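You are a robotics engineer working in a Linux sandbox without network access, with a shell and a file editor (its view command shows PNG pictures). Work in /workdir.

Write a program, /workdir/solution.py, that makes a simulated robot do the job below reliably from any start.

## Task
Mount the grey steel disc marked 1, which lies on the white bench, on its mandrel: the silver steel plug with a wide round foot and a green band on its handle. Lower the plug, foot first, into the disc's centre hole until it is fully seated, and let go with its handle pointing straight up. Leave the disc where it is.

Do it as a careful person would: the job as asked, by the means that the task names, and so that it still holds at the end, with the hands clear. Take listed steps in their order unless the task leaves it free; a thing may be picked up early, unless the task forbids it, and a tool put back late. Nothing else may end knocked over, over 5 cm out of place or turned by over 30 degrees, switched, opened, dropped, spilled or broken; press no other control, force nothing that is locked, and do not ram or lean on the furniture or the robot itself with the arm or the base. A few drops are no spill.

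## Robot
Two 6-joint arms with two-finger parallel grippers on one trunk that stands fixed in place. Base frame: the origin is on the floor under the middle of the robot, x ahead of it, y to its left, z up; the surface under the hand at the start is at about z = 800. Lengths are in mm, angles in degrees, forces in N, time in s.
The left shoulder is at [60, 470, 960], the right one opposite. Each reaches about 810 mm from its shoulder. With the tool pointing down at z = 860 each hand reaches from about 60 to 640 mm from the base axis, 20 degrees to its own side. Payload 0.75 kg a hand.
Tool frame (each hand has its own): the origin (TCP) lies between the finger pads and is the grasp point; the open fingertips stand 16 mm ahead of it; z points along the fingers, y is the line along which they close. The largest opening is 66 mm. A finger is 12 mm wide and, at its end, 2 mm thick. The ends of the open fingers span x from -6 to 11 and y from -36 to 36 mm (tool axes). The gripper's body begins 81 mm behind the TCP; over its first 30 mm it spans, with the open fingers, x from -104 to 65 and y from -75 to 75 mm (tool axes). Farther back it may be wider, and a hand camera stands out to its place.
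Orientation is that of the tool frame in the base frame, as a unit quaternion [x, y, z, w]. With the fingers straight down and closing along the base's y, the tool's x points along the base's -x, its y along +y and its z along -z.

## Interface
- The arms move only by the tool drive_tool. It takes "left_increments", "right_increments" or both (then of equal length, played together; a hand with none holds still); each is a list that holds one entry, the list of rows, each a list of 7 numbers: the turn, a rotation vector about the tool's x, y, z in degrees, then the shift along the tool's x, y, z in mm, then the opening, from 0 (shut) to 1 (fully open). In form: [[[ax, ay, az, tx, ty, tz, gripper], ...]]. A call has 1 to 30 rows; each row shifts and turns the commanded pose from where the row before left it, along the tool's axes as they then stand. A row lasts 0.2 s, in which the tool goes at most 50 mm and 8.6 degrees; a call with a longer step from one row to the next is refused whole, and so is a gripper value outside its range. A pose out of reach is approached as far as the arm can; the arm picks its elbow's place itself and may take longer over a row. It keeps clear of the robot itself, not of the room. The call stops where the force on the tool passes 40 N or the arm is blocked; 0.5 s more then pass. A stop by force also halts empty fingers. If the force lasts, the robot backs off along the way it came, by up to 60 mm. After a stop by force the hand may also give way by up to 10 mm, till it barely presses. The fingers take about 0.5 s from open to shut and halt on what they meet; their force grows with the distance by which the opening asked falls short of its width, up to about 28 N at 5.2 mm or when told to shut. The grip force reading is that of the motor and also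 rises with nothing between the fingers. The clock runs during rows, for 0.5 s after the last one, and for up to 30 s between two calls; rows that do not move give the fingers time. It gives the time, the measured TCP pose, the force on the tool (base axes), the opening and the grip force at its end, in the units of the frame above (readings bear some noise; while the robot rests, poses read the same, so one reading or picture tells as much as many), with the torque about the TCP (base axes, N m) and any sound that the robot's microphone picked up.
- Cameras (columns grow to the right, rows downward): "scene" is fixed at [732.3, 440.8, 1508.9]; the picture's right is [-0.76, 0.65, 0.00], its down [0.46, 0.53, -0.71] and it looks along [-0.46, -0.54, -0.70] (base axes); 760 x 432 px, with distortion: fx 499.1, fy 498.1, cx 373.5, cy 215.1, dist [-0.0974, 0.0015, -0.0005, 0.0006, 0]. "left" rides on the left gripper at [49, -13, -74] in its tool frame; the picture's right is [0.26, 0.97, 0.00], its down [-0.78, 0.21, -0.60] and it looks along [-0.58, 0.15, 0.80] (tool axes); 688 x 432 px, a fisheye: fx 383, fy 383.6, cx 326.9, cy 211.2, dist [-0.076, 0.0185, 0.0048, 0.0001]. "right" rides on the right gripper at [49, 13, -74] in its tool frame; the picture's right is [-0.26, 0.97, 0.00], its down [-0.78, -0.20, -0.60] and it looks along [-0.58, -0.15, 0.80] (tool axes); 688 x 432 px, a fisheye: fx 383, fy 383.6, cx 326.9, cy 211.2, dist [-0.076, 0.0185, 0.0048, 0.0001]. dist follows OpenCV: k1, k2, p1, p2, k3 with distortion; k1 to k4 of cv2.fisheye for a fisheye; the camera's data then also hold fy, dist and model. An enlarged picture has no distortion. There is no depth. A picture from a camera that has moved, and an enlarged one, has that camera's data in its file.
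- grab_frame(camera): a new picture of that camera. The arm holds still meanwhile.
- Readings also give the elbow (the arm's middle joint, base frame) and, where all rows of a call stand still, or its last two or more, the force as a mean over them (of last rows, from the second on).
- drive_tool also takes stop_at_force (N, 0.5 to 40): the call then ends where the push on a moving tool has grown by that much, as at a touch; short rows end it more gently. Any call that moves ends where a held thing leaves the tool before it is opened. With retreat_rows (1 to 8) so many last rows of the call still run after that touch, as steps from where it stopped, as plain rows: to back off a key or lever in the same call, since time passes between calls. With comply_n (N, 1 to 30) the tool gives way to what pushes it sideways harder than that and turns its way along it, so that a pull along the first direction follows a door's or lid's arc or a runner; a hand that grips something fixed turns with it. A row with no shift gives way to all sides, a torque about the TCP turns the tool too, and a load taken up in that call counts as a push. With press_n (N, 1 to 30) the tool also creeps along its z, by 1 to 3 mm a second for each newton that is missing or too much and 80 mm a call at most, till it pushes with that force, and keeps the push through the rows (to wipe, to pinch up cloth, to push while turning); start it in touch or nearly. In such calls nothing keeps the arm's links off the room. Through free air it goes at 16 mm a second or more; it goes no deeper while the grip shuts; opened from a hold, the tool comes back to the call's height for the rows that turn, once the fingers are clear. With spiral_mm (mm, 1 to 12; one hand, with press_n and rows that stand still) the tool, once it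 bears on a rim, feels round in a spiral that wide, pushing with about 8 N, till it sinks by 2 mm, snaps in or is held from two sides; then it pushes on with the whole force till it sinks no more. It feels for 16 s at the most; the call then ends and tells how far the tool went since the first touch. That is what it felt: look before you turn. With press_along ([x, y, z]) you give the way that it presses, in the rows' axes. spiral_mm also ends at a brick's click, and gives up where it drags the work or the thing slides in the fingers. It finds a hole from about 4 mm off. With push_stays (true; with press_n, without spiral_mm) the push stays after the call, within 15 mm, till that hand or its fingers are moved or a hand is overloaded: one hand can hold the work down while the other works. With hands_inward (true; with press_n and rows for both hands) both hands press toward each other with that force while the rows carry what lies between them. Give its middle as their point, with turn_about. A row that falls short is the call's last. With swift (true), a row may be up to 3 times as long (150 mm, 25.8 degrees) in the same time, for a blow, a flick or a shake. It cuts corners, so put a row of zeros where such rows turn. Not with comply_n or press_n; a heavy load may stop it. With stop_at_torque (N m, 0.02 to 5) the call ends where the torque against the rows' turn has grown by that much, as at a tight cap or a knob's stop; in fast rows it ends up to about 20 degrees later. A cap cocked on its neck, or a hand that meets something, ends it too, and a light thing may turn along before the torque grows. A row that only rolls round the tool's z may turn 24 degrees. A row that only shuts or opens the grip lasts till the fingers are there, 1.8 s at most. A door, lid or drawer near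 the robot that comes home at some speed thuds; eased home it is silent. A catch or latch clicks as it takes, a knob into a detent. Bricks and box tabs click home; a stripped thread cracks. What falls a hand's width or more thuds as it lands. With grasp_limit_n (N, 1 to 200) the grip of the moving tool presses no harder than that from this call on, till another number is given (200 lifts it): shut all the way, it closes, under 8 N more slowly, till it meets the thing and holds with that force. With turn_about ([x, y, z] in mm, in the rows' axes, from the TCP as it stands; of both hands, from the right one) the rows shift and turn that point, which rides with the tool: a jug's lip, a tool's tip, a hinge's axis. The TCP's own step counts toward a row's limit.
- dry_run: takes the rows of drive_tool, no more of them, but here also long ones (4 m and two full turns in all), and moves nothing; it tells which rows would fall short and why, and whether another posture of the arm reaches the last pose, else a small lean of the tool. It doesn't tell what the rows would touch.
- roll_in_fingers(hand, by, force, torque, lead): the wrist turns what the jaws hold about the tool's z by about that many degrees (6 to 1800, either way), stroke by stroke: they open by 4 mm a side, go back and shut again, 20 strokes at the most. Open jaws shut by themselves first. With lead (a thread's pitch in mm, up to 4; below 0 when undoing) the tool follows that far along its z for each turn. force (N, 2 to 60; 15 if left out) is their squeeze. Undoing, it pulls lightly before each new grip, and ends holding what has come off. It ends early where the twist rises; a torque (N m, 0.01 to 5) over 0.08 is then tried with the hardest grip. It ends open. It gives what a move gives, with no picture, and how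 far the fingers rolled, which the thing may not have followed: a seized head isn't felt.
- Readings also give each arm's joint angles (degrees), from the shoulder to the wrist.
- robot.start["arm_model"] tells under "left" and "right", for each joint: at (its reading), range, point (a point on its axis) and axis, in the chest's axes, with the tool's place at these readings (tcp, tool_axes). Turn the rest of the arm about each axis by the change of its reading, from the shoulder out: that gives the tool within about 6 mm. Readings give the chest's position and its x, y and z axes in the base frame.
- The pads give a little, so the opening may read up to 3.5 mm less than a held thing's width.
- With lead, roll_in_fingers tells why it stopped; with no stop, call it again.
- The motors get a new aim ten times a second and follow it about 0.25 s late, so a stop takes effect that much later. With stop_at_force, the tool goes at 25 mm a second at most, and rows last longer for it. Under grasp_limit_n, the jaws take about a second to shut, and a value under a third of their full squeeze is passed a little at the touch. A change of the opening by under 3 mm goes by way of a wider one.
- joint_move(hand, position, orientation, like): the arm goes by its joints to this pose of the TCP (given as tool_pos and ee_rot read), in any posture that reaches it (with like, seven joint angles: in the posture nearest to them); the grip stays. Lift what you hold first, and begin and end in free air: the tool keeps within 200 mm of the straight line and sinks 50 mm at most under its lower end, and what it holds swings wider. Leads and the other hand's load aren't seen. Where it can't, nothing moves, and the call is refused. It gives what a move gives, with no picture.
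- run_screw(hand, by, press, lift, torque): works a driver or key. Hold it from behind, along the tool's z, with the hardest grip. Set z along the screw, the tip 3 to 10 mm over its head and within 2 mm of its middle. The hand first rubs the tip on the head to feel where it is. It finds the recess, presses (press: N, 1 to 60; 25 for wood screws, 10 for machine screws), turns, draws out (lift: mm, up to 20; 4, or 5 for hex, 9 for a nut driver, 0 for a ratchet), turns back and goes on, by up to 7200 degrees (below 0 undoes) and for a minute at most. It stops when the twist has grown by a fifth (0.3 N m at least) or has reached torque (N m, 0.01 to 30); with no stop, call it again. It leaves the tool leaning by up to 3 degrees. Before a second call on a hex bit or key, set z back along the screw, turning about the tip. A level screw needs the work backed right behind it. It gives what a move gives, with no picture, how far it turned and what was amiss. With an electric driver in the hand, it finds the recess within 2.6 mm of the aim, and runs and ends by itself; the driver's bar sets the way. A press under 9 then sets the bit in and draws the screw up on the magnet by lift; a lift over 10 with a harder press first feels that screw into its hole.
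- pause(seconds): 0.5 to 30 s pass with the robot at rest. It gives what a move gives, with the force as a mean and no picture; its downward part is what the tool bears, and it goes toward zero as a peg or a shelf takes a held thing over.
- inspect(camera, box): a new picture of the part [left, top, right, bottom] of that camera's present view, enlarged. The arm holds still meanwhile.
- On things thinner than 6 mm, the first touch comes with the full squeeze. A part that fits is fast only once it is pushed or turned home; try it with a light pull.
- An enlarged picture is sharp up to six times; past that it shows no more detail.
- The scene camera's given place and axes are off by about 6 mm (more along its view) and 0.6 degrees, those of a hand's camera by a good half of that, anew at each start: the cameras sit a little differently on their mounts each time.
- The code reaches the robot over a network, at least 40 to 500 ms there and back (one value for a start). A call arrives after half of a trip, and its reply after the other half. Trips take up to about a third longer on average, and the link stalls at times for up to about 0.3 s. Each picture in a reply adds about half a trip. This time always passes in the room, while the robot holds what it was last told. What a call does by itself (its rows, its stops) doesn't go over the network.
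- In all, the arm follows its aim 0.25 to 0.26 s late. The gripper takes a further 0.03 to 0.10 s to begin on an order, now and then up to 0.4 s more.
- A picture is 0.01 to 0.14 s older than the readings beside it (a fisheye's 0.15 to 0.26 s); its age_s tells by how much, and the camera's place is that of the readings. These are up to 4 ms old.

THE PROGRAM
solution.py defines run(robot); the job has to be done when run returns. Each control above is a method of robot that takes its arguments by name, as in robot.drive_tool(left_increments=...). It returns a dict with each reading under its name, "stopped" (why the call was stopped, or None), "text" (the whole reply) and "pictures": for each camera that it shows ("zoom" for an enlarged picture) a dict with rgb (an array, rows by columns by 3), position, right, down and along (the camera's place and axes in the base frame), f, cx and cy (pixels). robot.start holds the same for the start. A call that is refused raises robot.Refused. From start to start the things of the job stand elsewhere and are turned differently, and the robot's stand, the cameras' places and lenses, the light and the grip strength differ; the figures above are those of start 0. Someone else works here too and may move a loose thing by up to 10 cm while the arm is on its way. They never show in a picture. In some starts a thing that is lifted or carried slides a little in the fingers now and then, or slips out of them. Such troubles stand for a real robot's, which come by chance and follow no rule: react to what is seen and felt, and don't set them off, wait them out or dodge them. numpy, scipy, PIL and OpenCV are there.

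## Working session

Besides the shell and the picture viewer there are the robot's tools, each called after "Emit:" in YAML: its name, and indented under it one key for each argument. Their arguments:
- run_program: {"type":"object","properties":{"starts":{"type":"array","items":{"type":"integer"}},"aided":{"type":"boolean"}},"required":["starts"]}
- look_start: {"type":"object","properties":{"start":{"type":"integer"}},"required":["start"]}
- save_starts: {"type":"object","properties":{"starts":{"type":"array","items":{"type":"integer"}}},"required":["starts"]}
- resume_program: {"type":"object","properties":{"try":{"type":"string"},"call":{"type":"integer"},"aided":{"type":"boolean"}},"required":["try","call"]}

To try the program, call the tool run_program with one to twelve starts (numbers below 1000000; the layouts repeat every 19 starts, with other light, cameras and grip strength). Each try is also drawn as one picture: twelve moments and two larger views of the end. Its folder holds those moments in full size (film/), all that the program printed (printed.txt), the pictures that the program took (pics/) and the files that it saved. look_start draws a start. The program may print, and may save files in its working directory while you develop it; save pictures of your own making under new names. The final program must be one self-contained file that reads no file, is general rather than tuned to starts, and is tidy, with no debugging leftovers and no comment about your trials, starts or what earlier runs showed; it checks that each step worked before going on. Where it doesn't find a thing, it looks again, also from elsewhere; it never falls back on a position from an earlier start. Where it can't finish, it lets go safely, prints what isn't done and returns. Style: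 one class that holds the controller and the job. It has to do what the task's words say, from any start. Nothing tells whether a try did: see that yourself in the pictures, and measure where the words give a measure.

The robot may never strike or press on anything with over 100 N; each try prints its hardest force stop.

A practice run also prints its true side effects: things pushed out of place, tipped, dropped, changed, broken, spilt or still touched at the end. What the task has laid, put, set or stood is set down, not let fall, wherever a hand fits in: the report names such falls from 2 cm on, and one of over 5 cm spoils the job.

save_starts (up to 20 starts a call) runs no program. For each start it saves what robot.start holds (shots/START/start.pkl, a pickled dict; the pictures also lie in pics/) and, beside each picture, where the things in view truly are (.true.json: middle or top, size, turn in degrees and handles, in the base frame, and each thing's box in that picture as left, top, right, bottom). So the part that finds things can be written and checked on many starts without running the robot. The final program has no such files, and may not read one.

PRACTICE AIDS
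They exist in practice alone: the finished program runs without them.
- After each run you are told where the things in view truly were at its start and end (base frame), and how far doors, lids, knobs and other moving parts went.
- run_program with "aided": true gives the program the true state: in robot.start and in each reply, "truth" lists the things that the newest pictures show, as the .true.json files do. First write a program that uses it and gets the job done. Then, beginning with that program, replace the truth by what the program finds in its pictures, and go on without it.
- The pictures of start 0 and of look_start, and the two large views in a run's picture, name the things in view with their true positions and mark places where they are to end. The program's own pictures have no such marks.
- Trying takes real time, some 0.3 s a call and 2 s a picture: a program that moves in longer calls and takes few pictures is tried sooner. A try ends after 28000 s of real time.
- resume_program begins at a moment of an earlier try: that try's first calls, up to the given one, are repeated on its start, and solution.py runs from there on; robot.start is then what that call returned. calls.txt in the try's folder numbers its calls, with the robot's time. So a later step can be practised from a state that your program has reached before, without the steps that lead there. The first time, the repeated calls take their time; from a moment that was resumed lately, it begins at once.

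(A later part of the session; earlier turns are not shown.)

View /tmp/m_scene_0.png

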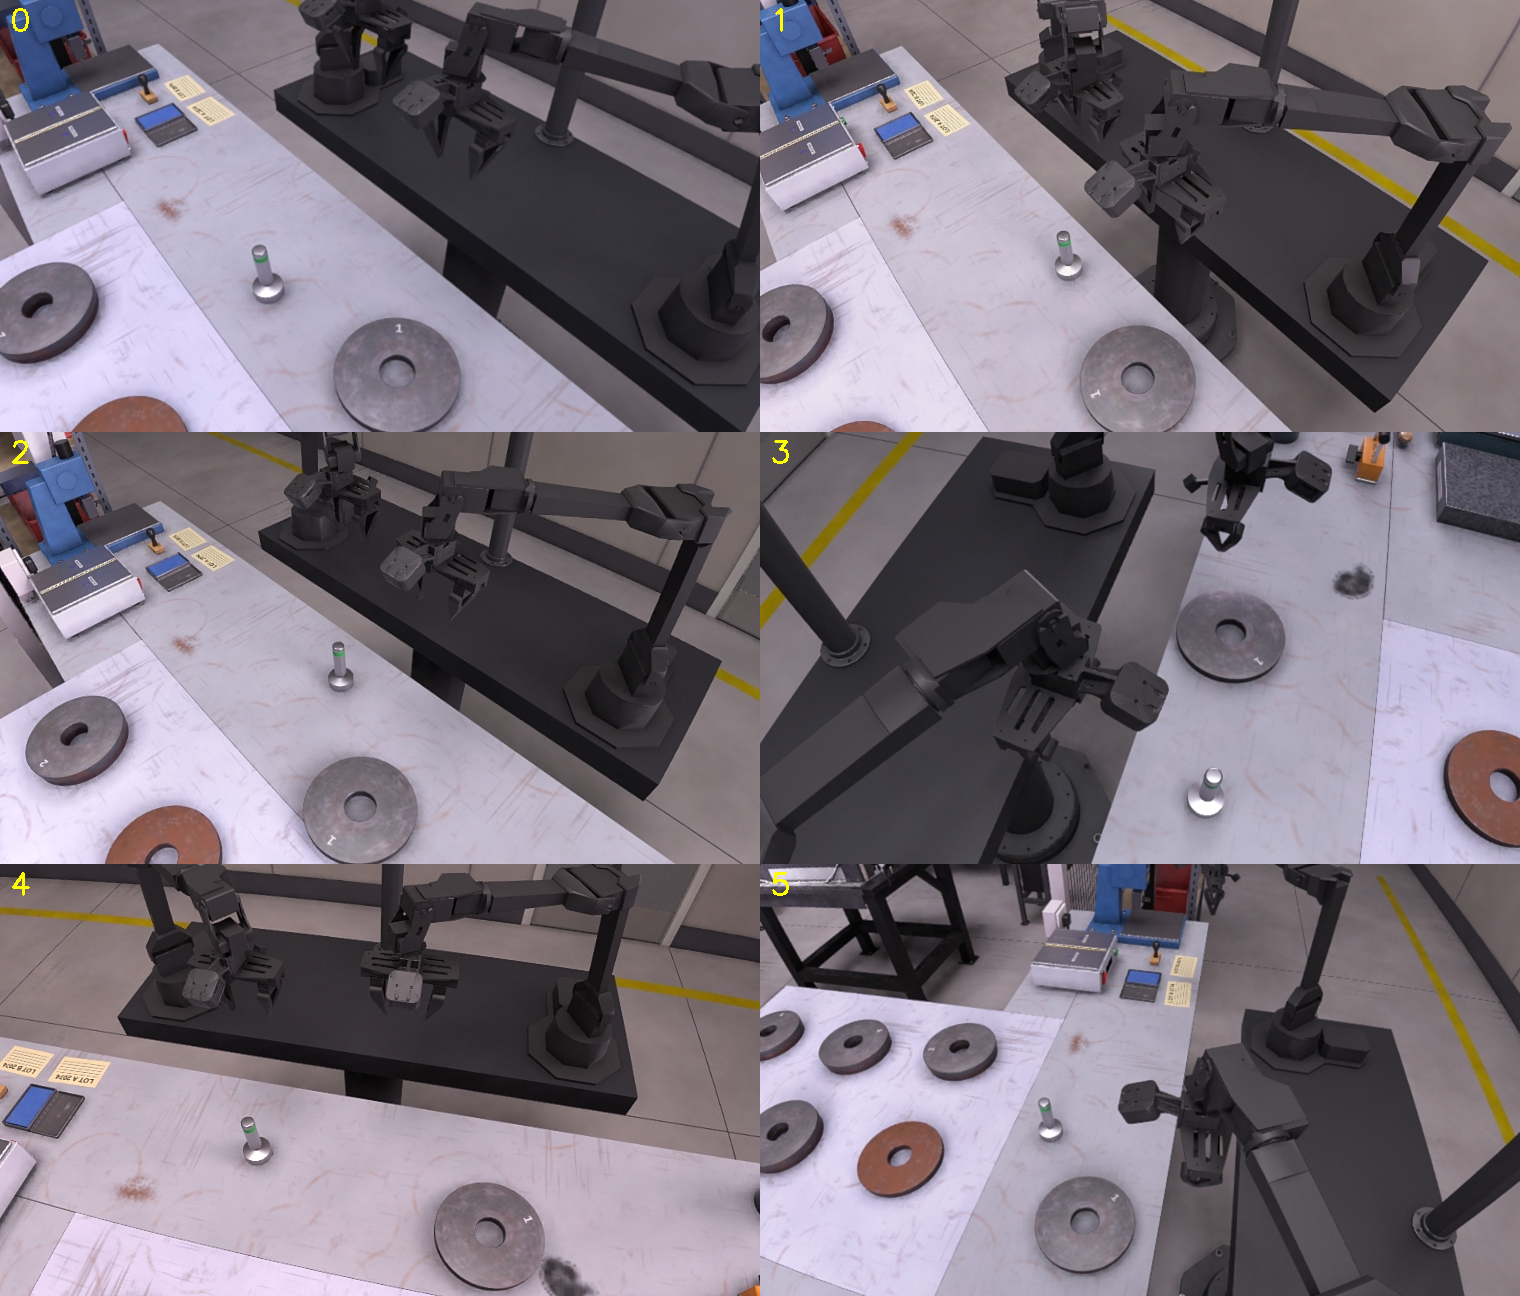

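View /tmp/m_scene_1.png

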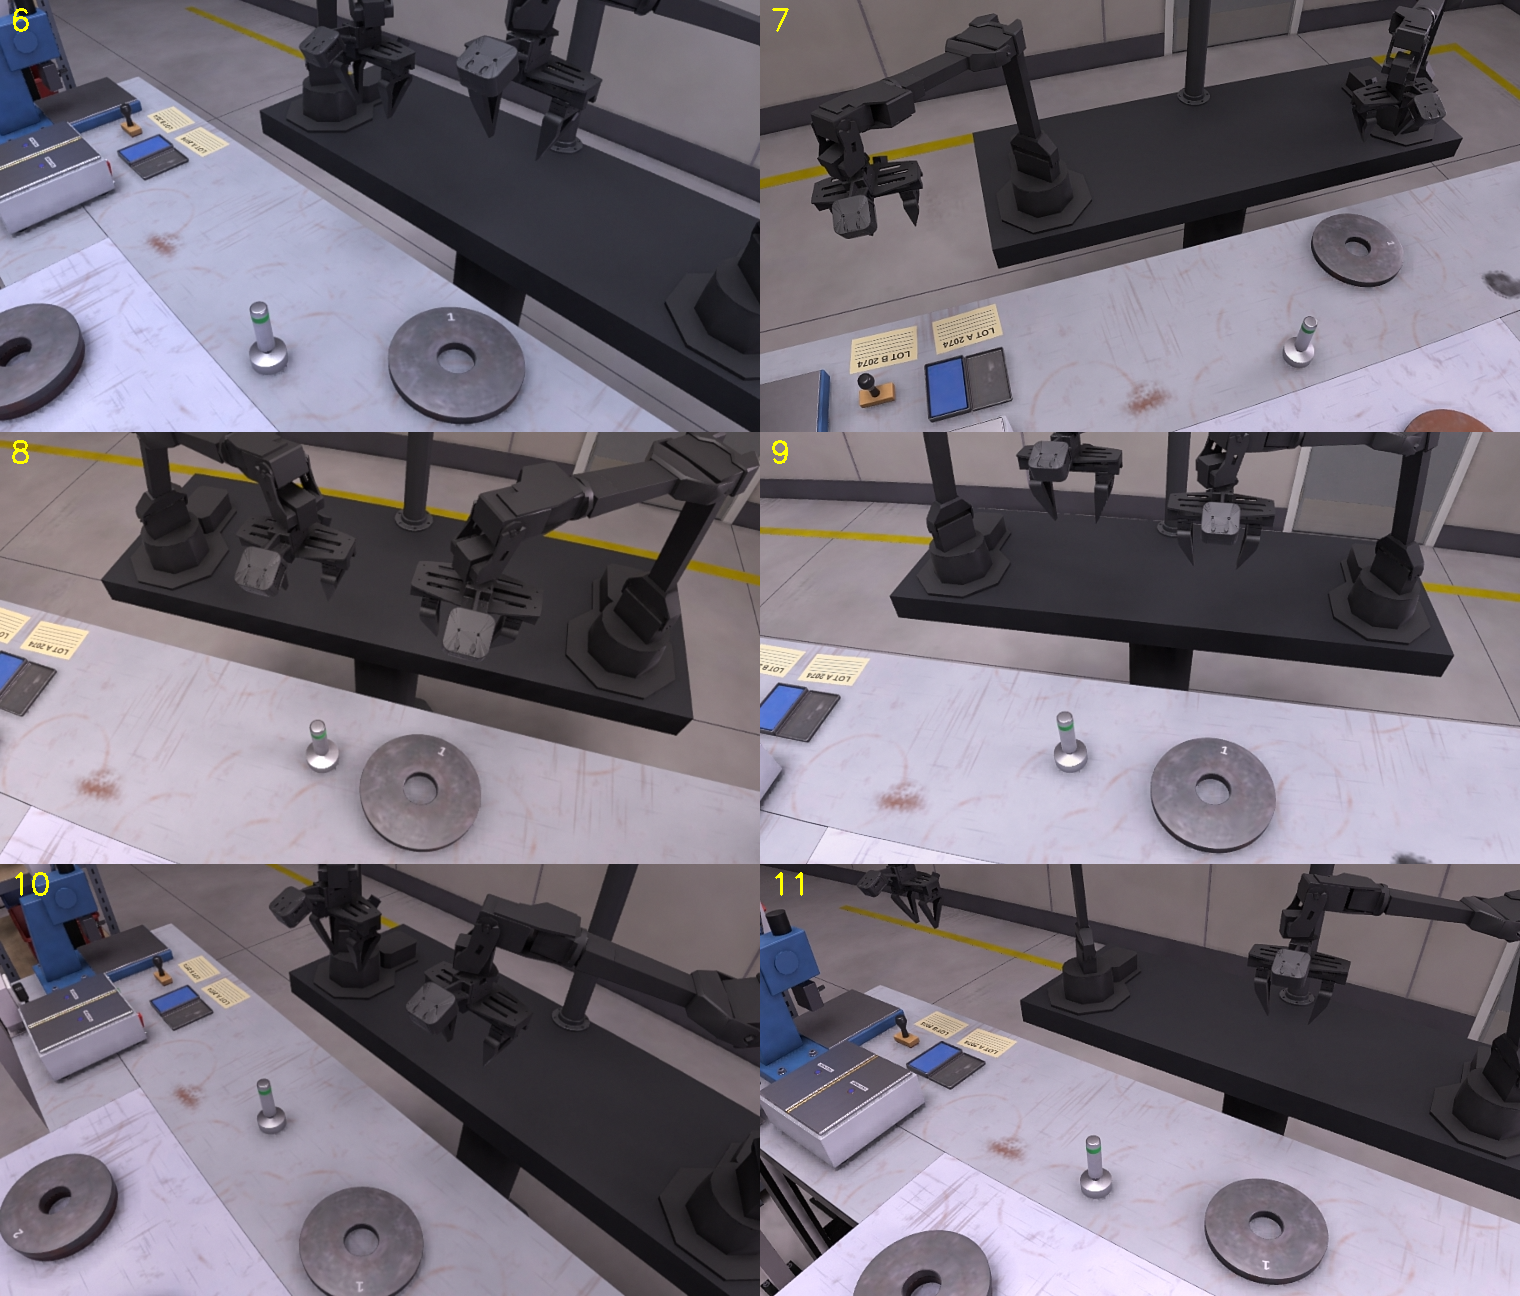

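View /tmp/m_scene_2.png

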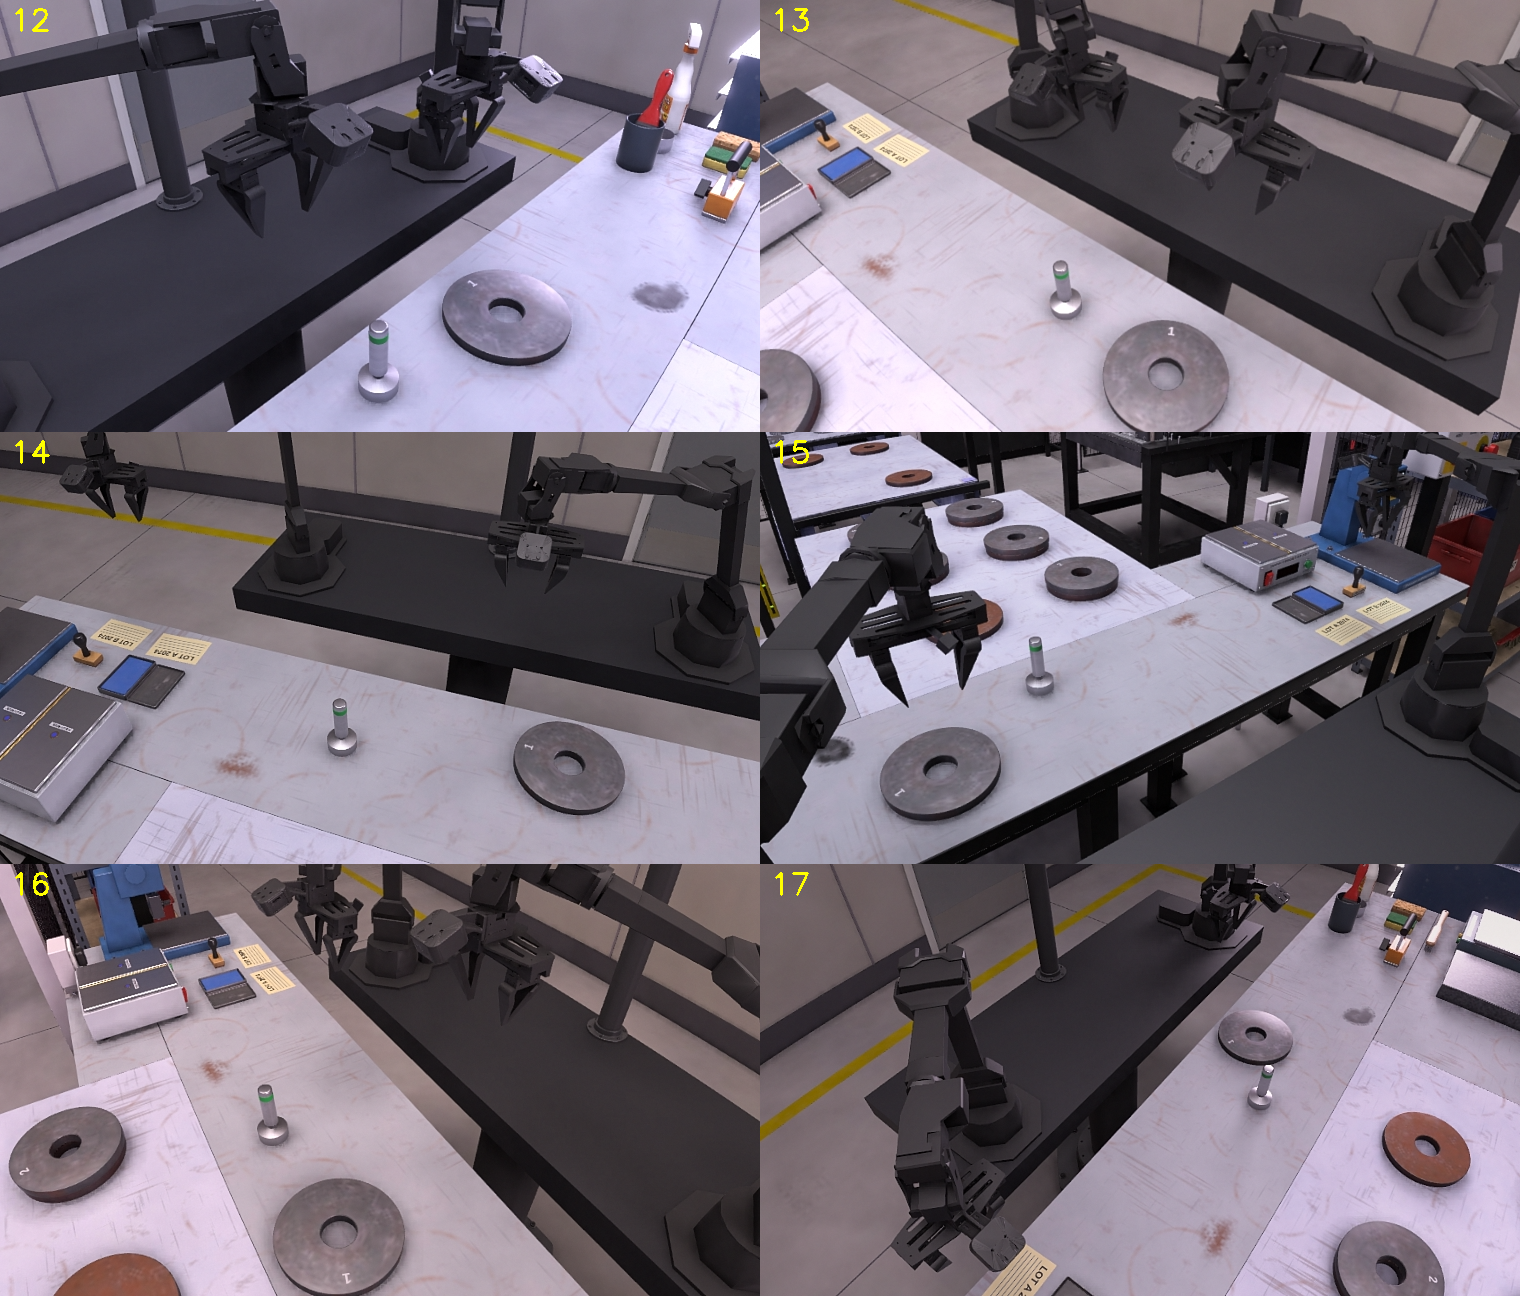

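```bash
mkdir -p /workdir/dev; cd /workdir; cat > solution.py <<'E'
import numpy as np, pickle
from scipy.spatial.transform import Rotation as Rot
def project(cam,P):
    d=np.atleast_2d(P)-cam['position']
    x,y,z=d@cam['right'],d@cam['down'],d@cam['along']
    fy=cam.get('fy',cam['f']); m=cam.get('model')
    if m=='fisheye':
        r=np.hypot(x,y)+1e-9; t=np.arctan2(r,z); k=cam['dist']
        td=t*(1+k[0]*t**2+k[1]*t**4+k[2]*t**6+k[3]*t**8); a,b=x/r*td,y/r*td
    else:
        a,b=x/z,y/z
        if m=='radial':
            k=cam['dist']; r2=a*a+b*b; s=1+k[0]*r2+k[1]*r2*r2
            a,b=a*s,b*s
    return np.c_[cam['cx']+cam['f']*a,cam['cy']+fy*b]
def run(robot):
    log=[]
    def call(name,**k):
        r=getattr(robot,name)(**k); log.append((name,k,r))
        print('>>',name,{a:b for a,b in k.items() if 'incr' not in a},list(r.get('pictures',{})),r.get('stopped'))
        print('   ',{a:r.get(a) for a in ('t','left_tool_pos','left_ee_rot','left_ft_force','left_wrist_torque','left_width','left_finger_force')})
        return r
    s=robot.start
    print(s['truth'])
    T={t['name']:t for t in (s['truth'] if isinstance(s['truth'],list) else s['truth']['things'])}
    plug=np.array(T['bore plug']['centre']); disc=np.array(T['steel disc']['centre'])
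    u=project(s['pictures']['scene'],plug)[0]
    r=call('inspect',camera='scene',box=[int(u[0]-50),int(u[1]-45),int(u[0]+50),int(u[1]+45)])
    print(r['text']); print({a:(b if a!='rgb' else b.shape) for a,b in r['pictures']['zoom'].items()})
    u=project(s['pictures']['scene'],disc)[0]
    r=call('inspect',camera='scene',box=[int(u[0]-70),int(u[1]-50),int(u[0]+70),min(431,int(u[1]+50))])
    r=call('drive_tool',right_increments=[[[0,0,0,0,-40,0,1]]*7])
    print(r['text'])
    cmd=[np.array(s['left_tool_pos']),Rot.from_quat(s['left_ee_rot'])]
    def go(p,R,g=1,n=None,**k):
        p=np.array(p,float)
        d=p-cmd[0]; rv=(cmd[1].inv()*R).as_rotvec()
        n=n or int(max(2,np.ceil(np.linalg.norm(d)/25),np.ceil(np.degrees(np.linalg.norm(rv))/7)))
        rows=[]
        for i in range(n):
            rows.append([*np.degrees(rv/n),*cmd[1].inv().apply(d/n),g])
            cmd[1]=cmd[1]*Rot.from_rotvec(rv/n)
        cmd[0]=p
        r=call('drive_tool',left_increments=[[list(map(float,x)) for x in rows]],**k)
        print('    cmd',p,'err',np.array(r['left_tool_pos'])-p,np.degrees((Rot.from_quat(r['left_ee_rot'])*R.inv()).as_rotvec()).round(2))
        return r
    def down(yaw): return Rot.from_euler('z',yaw,degrees=True)*Rot.from_quat([0,1,0,0])
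    R=down(-40)
    go([disc[0],disc[1],1000],R)
    call('grab_frame',camera='left')
    go([disc[0],disc[1],920],R)
    call('grab_frame',camera='left')
    r=call('inspect',camera='left',box=[200,0,500,200])
    print({a:(b if a!='rgb' else b.shape) for a,b in r['pictures']['zoom'].items()})
    go([disc[0],disc[1],1000],R)
    go([plug[0],plug[1],1000],R)
    call('grab_frame',camera='left')
    go([plug[0],plug[1],950],R)
    call('grab_frame',camera='left')
    for i in range(6):
        go([plug[0]+1*(i+1),plug[1],950],R)
    for i in range(6):
        go([plug[0]+6-2*(i+1),plug[1],950],R)
    r=call('pause',seconds=2)
    r=call('dry_run',left_increments=[[[0,0,0,-300,0,0,1]]]); print(r['text'])
    go([plug[0]-80,plug[1]+70,930],R)
    r=call('grab_frame',camera='left')
    u=project(r['pictures']['left'],plug)[0]
    r=call('inspect',camera='left',box=[int(u[0]-150),max(0,int(u[1]-130)),int(u[0]+150),min(431,int(u[1]+130))])
    pickle.dump(log,open('log.pkl','wb'))
E
```

```text
(no output)
```

Emit:
run_program:
  starts: [1]
  aided: true

```text
start 1: the program ran to its end; ended at 30 s after 30 calls; force stops 0; side effects: none; picture: runs/002_start1/film.png
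truly, at the start (base frame, mm): bore plug middle [407.0, 35.0, 857.0], turned -157.0 degrees; bore of disc one top [452.0, 293.0, 800.0], turned -141.0 degrees; steel disc middle [452.0, 293.0, 809.0], turned -108.0 degrees
truly, at the end (base frame, mm): bore plug middle [407.0, 35.0, 857.0], turned -157.0 degrees; bore of disc one top [452.0, 293.0, 800.0], turned -141.0 degrees; steel disc middle [452.0, 293.0, 809.0], turned -108.0 degrees; lot card middle [380.0, -580.0, 800.0]
12], 'left_ft_force': [21.5, -25.9, 6.0], 'left_wrist_torque': [0.32, 0.34, -0.05], 'left_width': 65.8, 'left_finger_force': 0.0}
    cmd [407.  35. 950.] err [  0.2   0.5 -15.6] [ 1.55  0.9  -0.13]
>> drive_tool {} [] None
    {'t': 23.2, 'left_tool_pos': [405.7, 35.9, 930.9], 'left_ee_rot': [0.343, 0.939, 0.012, -0.014], 'left_ft_force': [24.3, -29.1, 3.7], 'left_wrist_torque': [0.34, 0.35, -0.04], 'left_width': 65.8, 'left_finger_force': 0.0}
    cmd [405.  35. 950.] err [  0.7   0.9 -19.1] [ 1.84  1.04 -0.13]
>> drive_tool {} [] None
    {'t': 24.2, 'left_tool_pos': [403.8, 36.0, 931.3], 'left_ee_rot': [0.343, 0.939, 0.011, -0.013], 'left_ft_force': [23.6, -28.9, 4.2], 'left_wrist_torque': [0.33, 0.35, -0.02], 'left_width': 65.8, 'left_finger_force': 0.1}
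    cmd [403.  35. 950.] err [  0.8   1.  -18.7] [ 1.69  0.97 -0.13]
>> drive_tool {} [] None
    {'t': 25.3, 'left_tool_pos': [401.7, 35.5, 931.1], 'left_ee_rot': [0.343, 0.939, 0.011, -0.013], 'left_ft_force': [23.0, -28.4, 4.8], 'left_wrist_torque': [0.31, 0.35, -0.07], 'left_width': 65.8, 'left_finger_force': 0.0}
    cmd [401.  35. 950.] err [  0.7   0.5 -18.9] [ 1.69  0.97 -0.13]
>> pause {'seconds': 2} [] None
    {'t': 28.0, 'left_tool_pos': [401.4, 35.6, 931.4], 'left_ee_rot': [0.344, 0.939, 0.012, -0.013], 'left_ft_force': [23.4, -28.2, 4.0], 'left_wrist_torque': [0.33, 0.31, -0.04], 'left_width': 65.8, 'left_finger_force': 0.1}
>> dry_run {} [] None
    {'t': None, 'left_tool_pos': None, 'left_ee_rot': None, 'left_ft_force': None, 'left_wrist_torque': None, 'left_width': None, 'left_finger_force': None}
left hand would fall short: row 1 (row 1: the arm is stretched; short by 278.0 mm and 0.0 degrees; no clear posture reaches the last pose from here)
>> drive_tool {} [] None
    {'t': 29.8, 'left_tool_pos': [328.4, 105.2, 919.3], 'left_ee_rot': [0.343, 0.939, 0.01, -0.009], 'left_ft_force': [12.8, -16.1, -0.7], 'left_wrist_torque': [0.27, 0.27, -0.05], 'left_width': 65.8, 'left_finger_force': 0.1}
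    cmd [327. 105. 930.] err [  1.4   0.2 -10.7] [ 1.43  0.58 -0.13]
>> grab_frame {'camera': 'left'} ['left'] None
    {'t': None, 'left_tool_pos': None, 'left_ee_rot': None, 'left_ft_force': None, 'left_wrist_torque': None, 'left_width': None, 'left_finger_force': None}
>> inspect {'camera': 'left', 'box': [118, 166, 418, 426]} ['zoom'] None
    {'t': None, 'left_tool_pos': None, 'left_ee_rot': None, 'left_ft_force': None, 'left_wrist_torque': None, 'left_width': None, 'left_finger_force': None}
```

```bash
cd /workdir/runs/002_start1; ls . pics; cut -c1-330 printed.txt | grep -v "None, 'left_tool_pos': None" | head -130
```

```text
.:
calls.txt
film
film.png
log.pkl
pics
printed.txt
solution.py

pics:
000_left.json
000_left.png
000_right.json
000_right.png
000_scene.json
000_scene.png
001_zoom.json
001_zoom.png
002_zoom.json
002_zoom.png
005_left.json
005_left.png
008_left.json
008_left.png
009_zoom.json
009_zoom.png
012_left.json
012_left.png
015_left.json
015_left.png
034_left.json
034_left.png
035_zoom.json
035_zoom.png
[{'name': 'bore plug', 'centre': [407.0, 35.0, 857.0], 'size': [54.0, 54.0, 115.0], 'yaw': -157.0, 'tilt': 0, 'foot_top_z': [800.0, 915.0]}, {'name': 'bore of disc one', 'top': [452.0, 293.0, 800.0], 'size': [54.0, 54.0], 'yaw': -141.0}, {'name': 'steel disc', 'centre': [452.0, 293.0, 809.0], 'size': [193.0, 193.0, 18.0], 'yaw':
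>> inspect {'camera': 'scene', 'box': [259, 207, 359, 297]} ['zoom'] None
4.77 times; it has an f, cx and cy of its own
{'position': array([ 641.6,  495.4, 1571.1]), 'right': array([-0.7597,  0.6503,  0.    ]), 'down': array([ 0.4993,  0.5833, -0.6406]), 'along': array([-0.4166, -0.4867, -0.7679]), 'f': 2180.9, 'cx': 690.2, 'cy': 38.9, 'age_s': 0.073, 'rgb': (434, 760, 3)}
>> inspect {'camera': 'scene', 'box': [310, 327, 450, 427]} ['zoom'] None
>> drive_tool {} [] None
    {'t': 2.5, 'left_tool_pos': [349.1, 231.0, 1087.9], 'left_ee_rot': [0.0, 1.0, 0.003, -0.004], 'left_ft_force': [0.0, -0.1, -1.1], 'left_wrist_torque': [-0.15, -0.2, -0.01], 'left_width': 65.8, 'left_finger_force': 0.0}
t: 2.5
left_tool_pos: [349.1, 231.0, 1087.9]
left_ee_rot: [0.0, 1.0, 0.003, -0.004]
left_ft_force: [0.0, -0.1, -1.1]
left_wrist_torque: [-0.15, -0.2, -0.01]
left_width: 65.8
left_finger_force: 0.0
left_joint angles: [39.6, 3.8, 0.0, 80.1, 0.0, 96.8, 39.5]
left_elbow: [121.1, 419.7, 1254.7]
right_tool_pos: [290.7, -294.3, 1065.8]
right_ee_rot: [-0.002, 1.0, -0.003, -0.01]
right_ft_force: [10.4, 8.5, 6.2]
right_wrist_torque: [-0.29, 0.28, -0.02]
right_width: 65.9
right_finger_force: 0.0
right_joint angles: [37.0, -12.4, 0.0, 102.5, 0.4, 91.1, 36.8]
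right_elbow: [54.4, -472.5, 1267.2]
right joints allow a turn about the tool's z of: [130.0, -210.0]
chest position: [-0.1, -0.1, 960.1]
chest axes: [[1.0, 0.0, 0.0], [0.0, 1.0, 0.0], [0.0, 0.0, 1.0]]
>> drive_tool {} [] None
    {'t': 4.3, 'left_tool_pos': [449.2, 291.8, 1004.9], 'left_ee_rot': [0.342, 0.94, -0.002, 0.001], 'left_ft_force': [-8.7, 3.3, 0.5], 'left_wrist_torque': [0.1, 0.49, 0.07], 'left_width': 65.8, 'left_finger_force': 0.0}
    cmd [ 452.  293. 1000.] err [-2.8 -1.2  4.9] [-0.25 -0.03  0.01]
>> grab_frame {'camera': 'left'} ['left'] None
>> drive_tool {} [] None
    {'t': 6.0, 'left_tool_pos': [453.0, 290.7, 927.6], 'left_ee_rot': [0.342, 0.94, -0.001, 0.006], 'left_ft_force': [3.3, -1.3, 6.6], 'left_wrist_torque': [0.08, 0.42, 0.03], 'left_width': 65.8, 'left_finger_force': 0.0}
    cmd [452. 293. 920.] err [ 1.  -2.3  7.6] [-0.34 -0.61  0.01]
>> grab_frame {'camera': 'left'} ['left'] None
>> inspect {'camera': 'left', 'box': [200, 0, 500, 200]} ['zoom'] None
{'position': array([406. , 312.7, 998.8]), 'right': array([ 0.4264,  0.9045, -0.0017]), 'down': array([ 0.7199, -0.3383,  0.6061]), 'along': array([ 0.5476, -0.2597, -0.7954]), 'f': 702.8, 'cx': 282.2, 'cy': 601.2, 'age_s': 0.215, 'rgb': (688, 688, 3)}
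>> drive_tool {} [] None
    {'t': 8.0, 'left_tool_pos': [451.2, 291.6, 985.5], 'left_ee_rot': [0.342, 0.94, 0.0, -0.015], 'left_ft_force': [-0.6, -0.5, -9.3], 'left_wrist_torque': [-0.13, -0.4, -0.01], 'left_width': 65.8, 'left_finger_force': 0.0}
    cmd [ 452.  293. 1000.] err [ -0.8  -1.4 -14.5] [0.59 1.61 0.01]
>> drive_tool {} [] None
    {'t': 10.9, 'left_tool_pos': [407.7, 36.8, 1001.2], 'left_ee_rot': [0.343, 0.939, 0.001, 0.002], 'left_ft_force': [-10.1, 12.0, -2.6], 'left_wrist_torque': [-0.34, -0.14, -0.07], 'left_width': 65.8, 'left_finger_force': 0.0}
    cmd [ 407.   35. 1000.] err [0.7 1.8 1.2] [ 0.03 -0.25 -0.13]
>> grab_frame {'camera': 'left'} ['left'] None
>> drive_tool {} [] None
    {'t': 12.2, 'left_tool_pos': [406.6, 37.2, 928.3], 'left_ee_rot': [0.343, 0.939, 0.014, -0.018], 'left_ft_force': [22.8, -29.0, 3.7], 'left_wrist_torque': [0.22, 0.31, -0.08], 'left_width': 65.8, 'left_finger_force': 0.2}
    cmd [407.  35. 950.] err [ -0.4   2.2 -21.7] [ 2.21  1.39 -0.13]
>> grab_frame {'camera': 'left'} ['left'] None
>> drive_tool {} [] None
    {'t': 13.5, 'left_tool_pos': [407.2, 36.6, 930.5], 'left_ee_rot': [0.343, 0.939, 0.012, -0.015], 'left_ft_force': [-5.2, 6.9, -7.3], 'left_wrist_torque': [-0.23, -0.04, -0.02], 'left_width': 65.8, 'left_finger_force': 0.0}
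    cmd [408.  35. 950.] err [ -0.8   1.6 -19.5] [ 1.88  1.15 -0.13]
>> drive_tool {} [] None
    {'t': 14.6, 'left_tool_pos': [407.1, 36.5, 931.3], 'left_ee_rot': [0.343, 0.939, 0.012, -0.014], 'left_ft_force': [-2.6, 4.2, -6.4], 'left_wrist_torque': [-0.21, -0.05, -0.02], 'left_width': 65.8, 'left_finger_force': 0.2}
    cmd [409.  35. 950.] err [ -1.9   1.5 -18.7] [ 1.84  1.04 -0.13]
>> drive_tool {} [] None
    {'t': 15.7, 'left_tool_pos': [408.6, 34.9, 936.0], 'left_ee_rot': [0.343, 0.939, 0.008, -0.01], 'left_ft_force': [-9.0, 12.1, -9.2], 'left_wrist_torque': [-0.41, -0.24, -0.01], 'left_width': 65.8, 'left_finger_force': 0.1}
    cmd [410.  35. 950.] err [ -1.4  -0.1 -14. ] [ 1.25  0.76 -0.13]
>> drive_tool {} [] None
    {'t': 16.7, 'left_tool_pos': [409.4, 34.1, 939.7], 'left_ee_rot': [0.343, 0.939, 0.007, -0.007], 'left_ft_force': [-13.6, 15.9, -8.2], 'left_wrist_torque': [-0.45, -0.22, 0.01], 'left_width': 65.8, 'left_finger_force': 0.1}
    cmd [411.  35. 950.] err [ -1.6  -0.9 -10.3] [ 1.03  0.48 -0.13]
>> drive_tool {} [] None
    {'t': 17.8, 'left_tool_pos': [410.3, 34.5, 940.3], 'left_ee_rot': [0.342, 0.94, 0.007, -0.007], 'left_ft_force': [-13.0, 14.5, -7.4], 'left_wrist_torque': [-0.44, -0.25, 0.01], 'left_width': 65.8, 'left_finger_force': 0.0}
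    cmd [412.  35. 950.] err [-1.7 -0.5 -9.7] [1.03 0.48 0.01]
>> drive_tool {} [] None
    {'t': 18.9, 'left_tool_pos': [412.0, 34.3, 944.8], 'left_ee_rot': [0.342, 0.94, 0.005, -0.003], 'left_ft_force': [-16.3, 19.5, -8.3], 'left_wrist_torque': [-0.41, -0.23, 0.01], 'left_width': 65.8, 'left_finger_force': 0.1}
    cmd [413.  35. 950.] err [-1.  -0.7 -5.2] [0.66 0.13 0.01]
>> drive_tool {} [] None
    {'t': 19.9, 'left_tool_pos': [411.5, 35.1, 942.7], 'left_ee_rot': [0.342, 0.94, 0.006, -0.005], 'left_ft_force': [15.7, -18.2, 6.4], 'left_wrist_torque': [0.31, 0.36, -0.07], 'left_width': 65.8, 'left_finger_force': 0.0}
    cmd [411.  35. 950.] err [ 0.5  0.1 -7.3] [0.84 0.3  0.01]
>> drive_tool {} [] None
    {'t': 21.0, 'left_tool_pos': [409.8, 35.6, 938.3], 'left_ee_rot': [0.343, 0.939, 0.008, -0.008], 'left_ft_force': [18.5, -22.5, 6.5], 'left_wrist_torque': [0.3, 0.37, -0.02], 'left_width': 65.8, 'left_finger_force': 0.0}
    cmd [409.  35. 950.] err [  0.8   0.6 -11.7] [ 1.18  0.55 -0.13]
>> drive_tool {} [] None
    {'t': 22.1, 'left_tool_pos': [407.2, 35.5, 934.4], 'left_ee_rot': [0.343, 0.939, 0.01, -0.012], 'left_ft_force': [21.5, -25.9, 6.0], 'left_wrist_torque': [0.32, 0.34, -0.05], 'left_width': 65.8, 'left_finger_force': 0.0}
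    cmd [407.  35. 950.] err [  0.2   0.5 -15.6] [ 1.55  0.9  -0.13]
>> drive_tool {} [] None
    {'t': 23.2, 'left_tool_pos': [405.7, 35.9, 930.9], 'left_ee_rot': [0.343, 0.939, 0.012, -0.014], 'left_ft_force': [24.3, -29.1, 3.7], 'left_wrist_torque': [0.34, 0.35, -0.04], 'left_width': 65.8, 'left_finger_force': 0.0}
    cmd [405.  35. 950.] err [  0.7   0.9 -19.1] [ 1.84  1.04 -0.13]
>> drive_tool {} [] None
    {'t': 24.2, 'left_tool_pos': [403.8, 36.0, 931.3], 'left_ee_rot': [0.343, 0.939, 0.011, -0.013], 'left_ft_force': [23.6, -28.9, 4.2], 'left_wrist_torque': [0.33, 0.35, -0.02], 'left_width': 65.8, 'left_finger_force': 0.1}
    cmd [403.  35. 950.] err [  0.8   1.  -18.7] [ 1.69  0.97 -0.13]
>> drive_tool {} [] None
    {'t': 25.3, 'left_tool_pos': [401.7, 35.5, 931.1], 'left_ee_rot': [0.343, 0.939, 0.011, -0.013], 'left_ft_force': [23.0, -28.4, 4.8], 'left_wrist_torque': [0.31, 0.35, -0.07], 'left_width': 65.8, 'left_finger_force': 0.0}
    cmd [401.  35. 950.] err [  0.7   0.5 -18.9] [ 1.69  0.97 -0.13]
>> pause {'seconds': 2} [] None
    {'t': 28.0, 'left_tool_pos': [401.4, 35.6, 931.4], 'left_ee_rot': [0.344, 0.939, 0.012, -0.013], 'left_ft_force': [23.4, -28.2, 4.0], 'left_wrist_torque': [0.33, 0.31, -0.04], 'left_width': 65.8, 'left_finger_force': 0.1}
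>> dry_run {} [] None
left hand would fall short: row 1 (row 1: the arm is stretched; short by 278.0 mm and 0.0 degrees; no clear posture reaches the last pose from here)
>> drive_tool {} [] None
    {'t': 29.8, 'left_tool_pos': [328.4, 105.2, 919.3], 'left_ee_rot': [0.343, 0.939, 0.01, -0.009], 'left_ft_force': [12.8, -16.1, -0.7], 'left_wrist_torque': [0.27, 0.27, -0.05], 'left_width': 65.8, 'left_finger_force': 0.1}
    cmd [327. 105. 930.] err [  1.4   0.2 -10.7] [ 1.43  0.58 -0.13]
>> grab_frame {'camera': 'left'} ['left'] None
>> inspect {'camera': 'left', 'box': [118, 166, 418, 426]} ['zoom'] None
```

```bash
cd /workdir; cat > dev/mont.py <<'E'
import sys,cv2,numpy as np
out=sys.argv[1]; cols=int(sys.argv[2]); W=int(sys.argv[3]); fs=sys.argv[4:]
ims=[]
for f in fs:
    im=cv2.imread(f); s=W/im.shape[1]; im=cv2.resize(im,None,fx=s,fy=s,interpolation=cv2.INTER_AREA if s<1 else cv2.INTER_CUBIC)
    im=im[:, :W]
    cv2.putText(im,'/'.join(f.split('/')[-3::2])[-28:],(5,18),0,0.55,(0,255,255),1); ims.append(im)
rows=[]
for i in range(0,len(ims),cols):
    r=ims[i:i+cols]; H=max(x.shape[0] for x in r)
    r=[np.pad(x,((0,H-x.shape[0]),(0,W-x.shape[1]),(0,0))) for x in r]
    r+= [np.zeros((H,W,3),np.uint8)]*(cols-len(r)); rows.append(np.hstack(r))
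cv2.imwrite(out,np.vstack(rows))
E
P=runs/002_start1/pics; python3 dev/mont.py /tmp/m.png 2 700 $P/001_zoom.png $P/002_zoom.png $P/005_left.png $P/008_left.png $P/012_left.png $P/015_left.png $P/034_left.png $P/035_zoom.png
```

```text
(no output)
```

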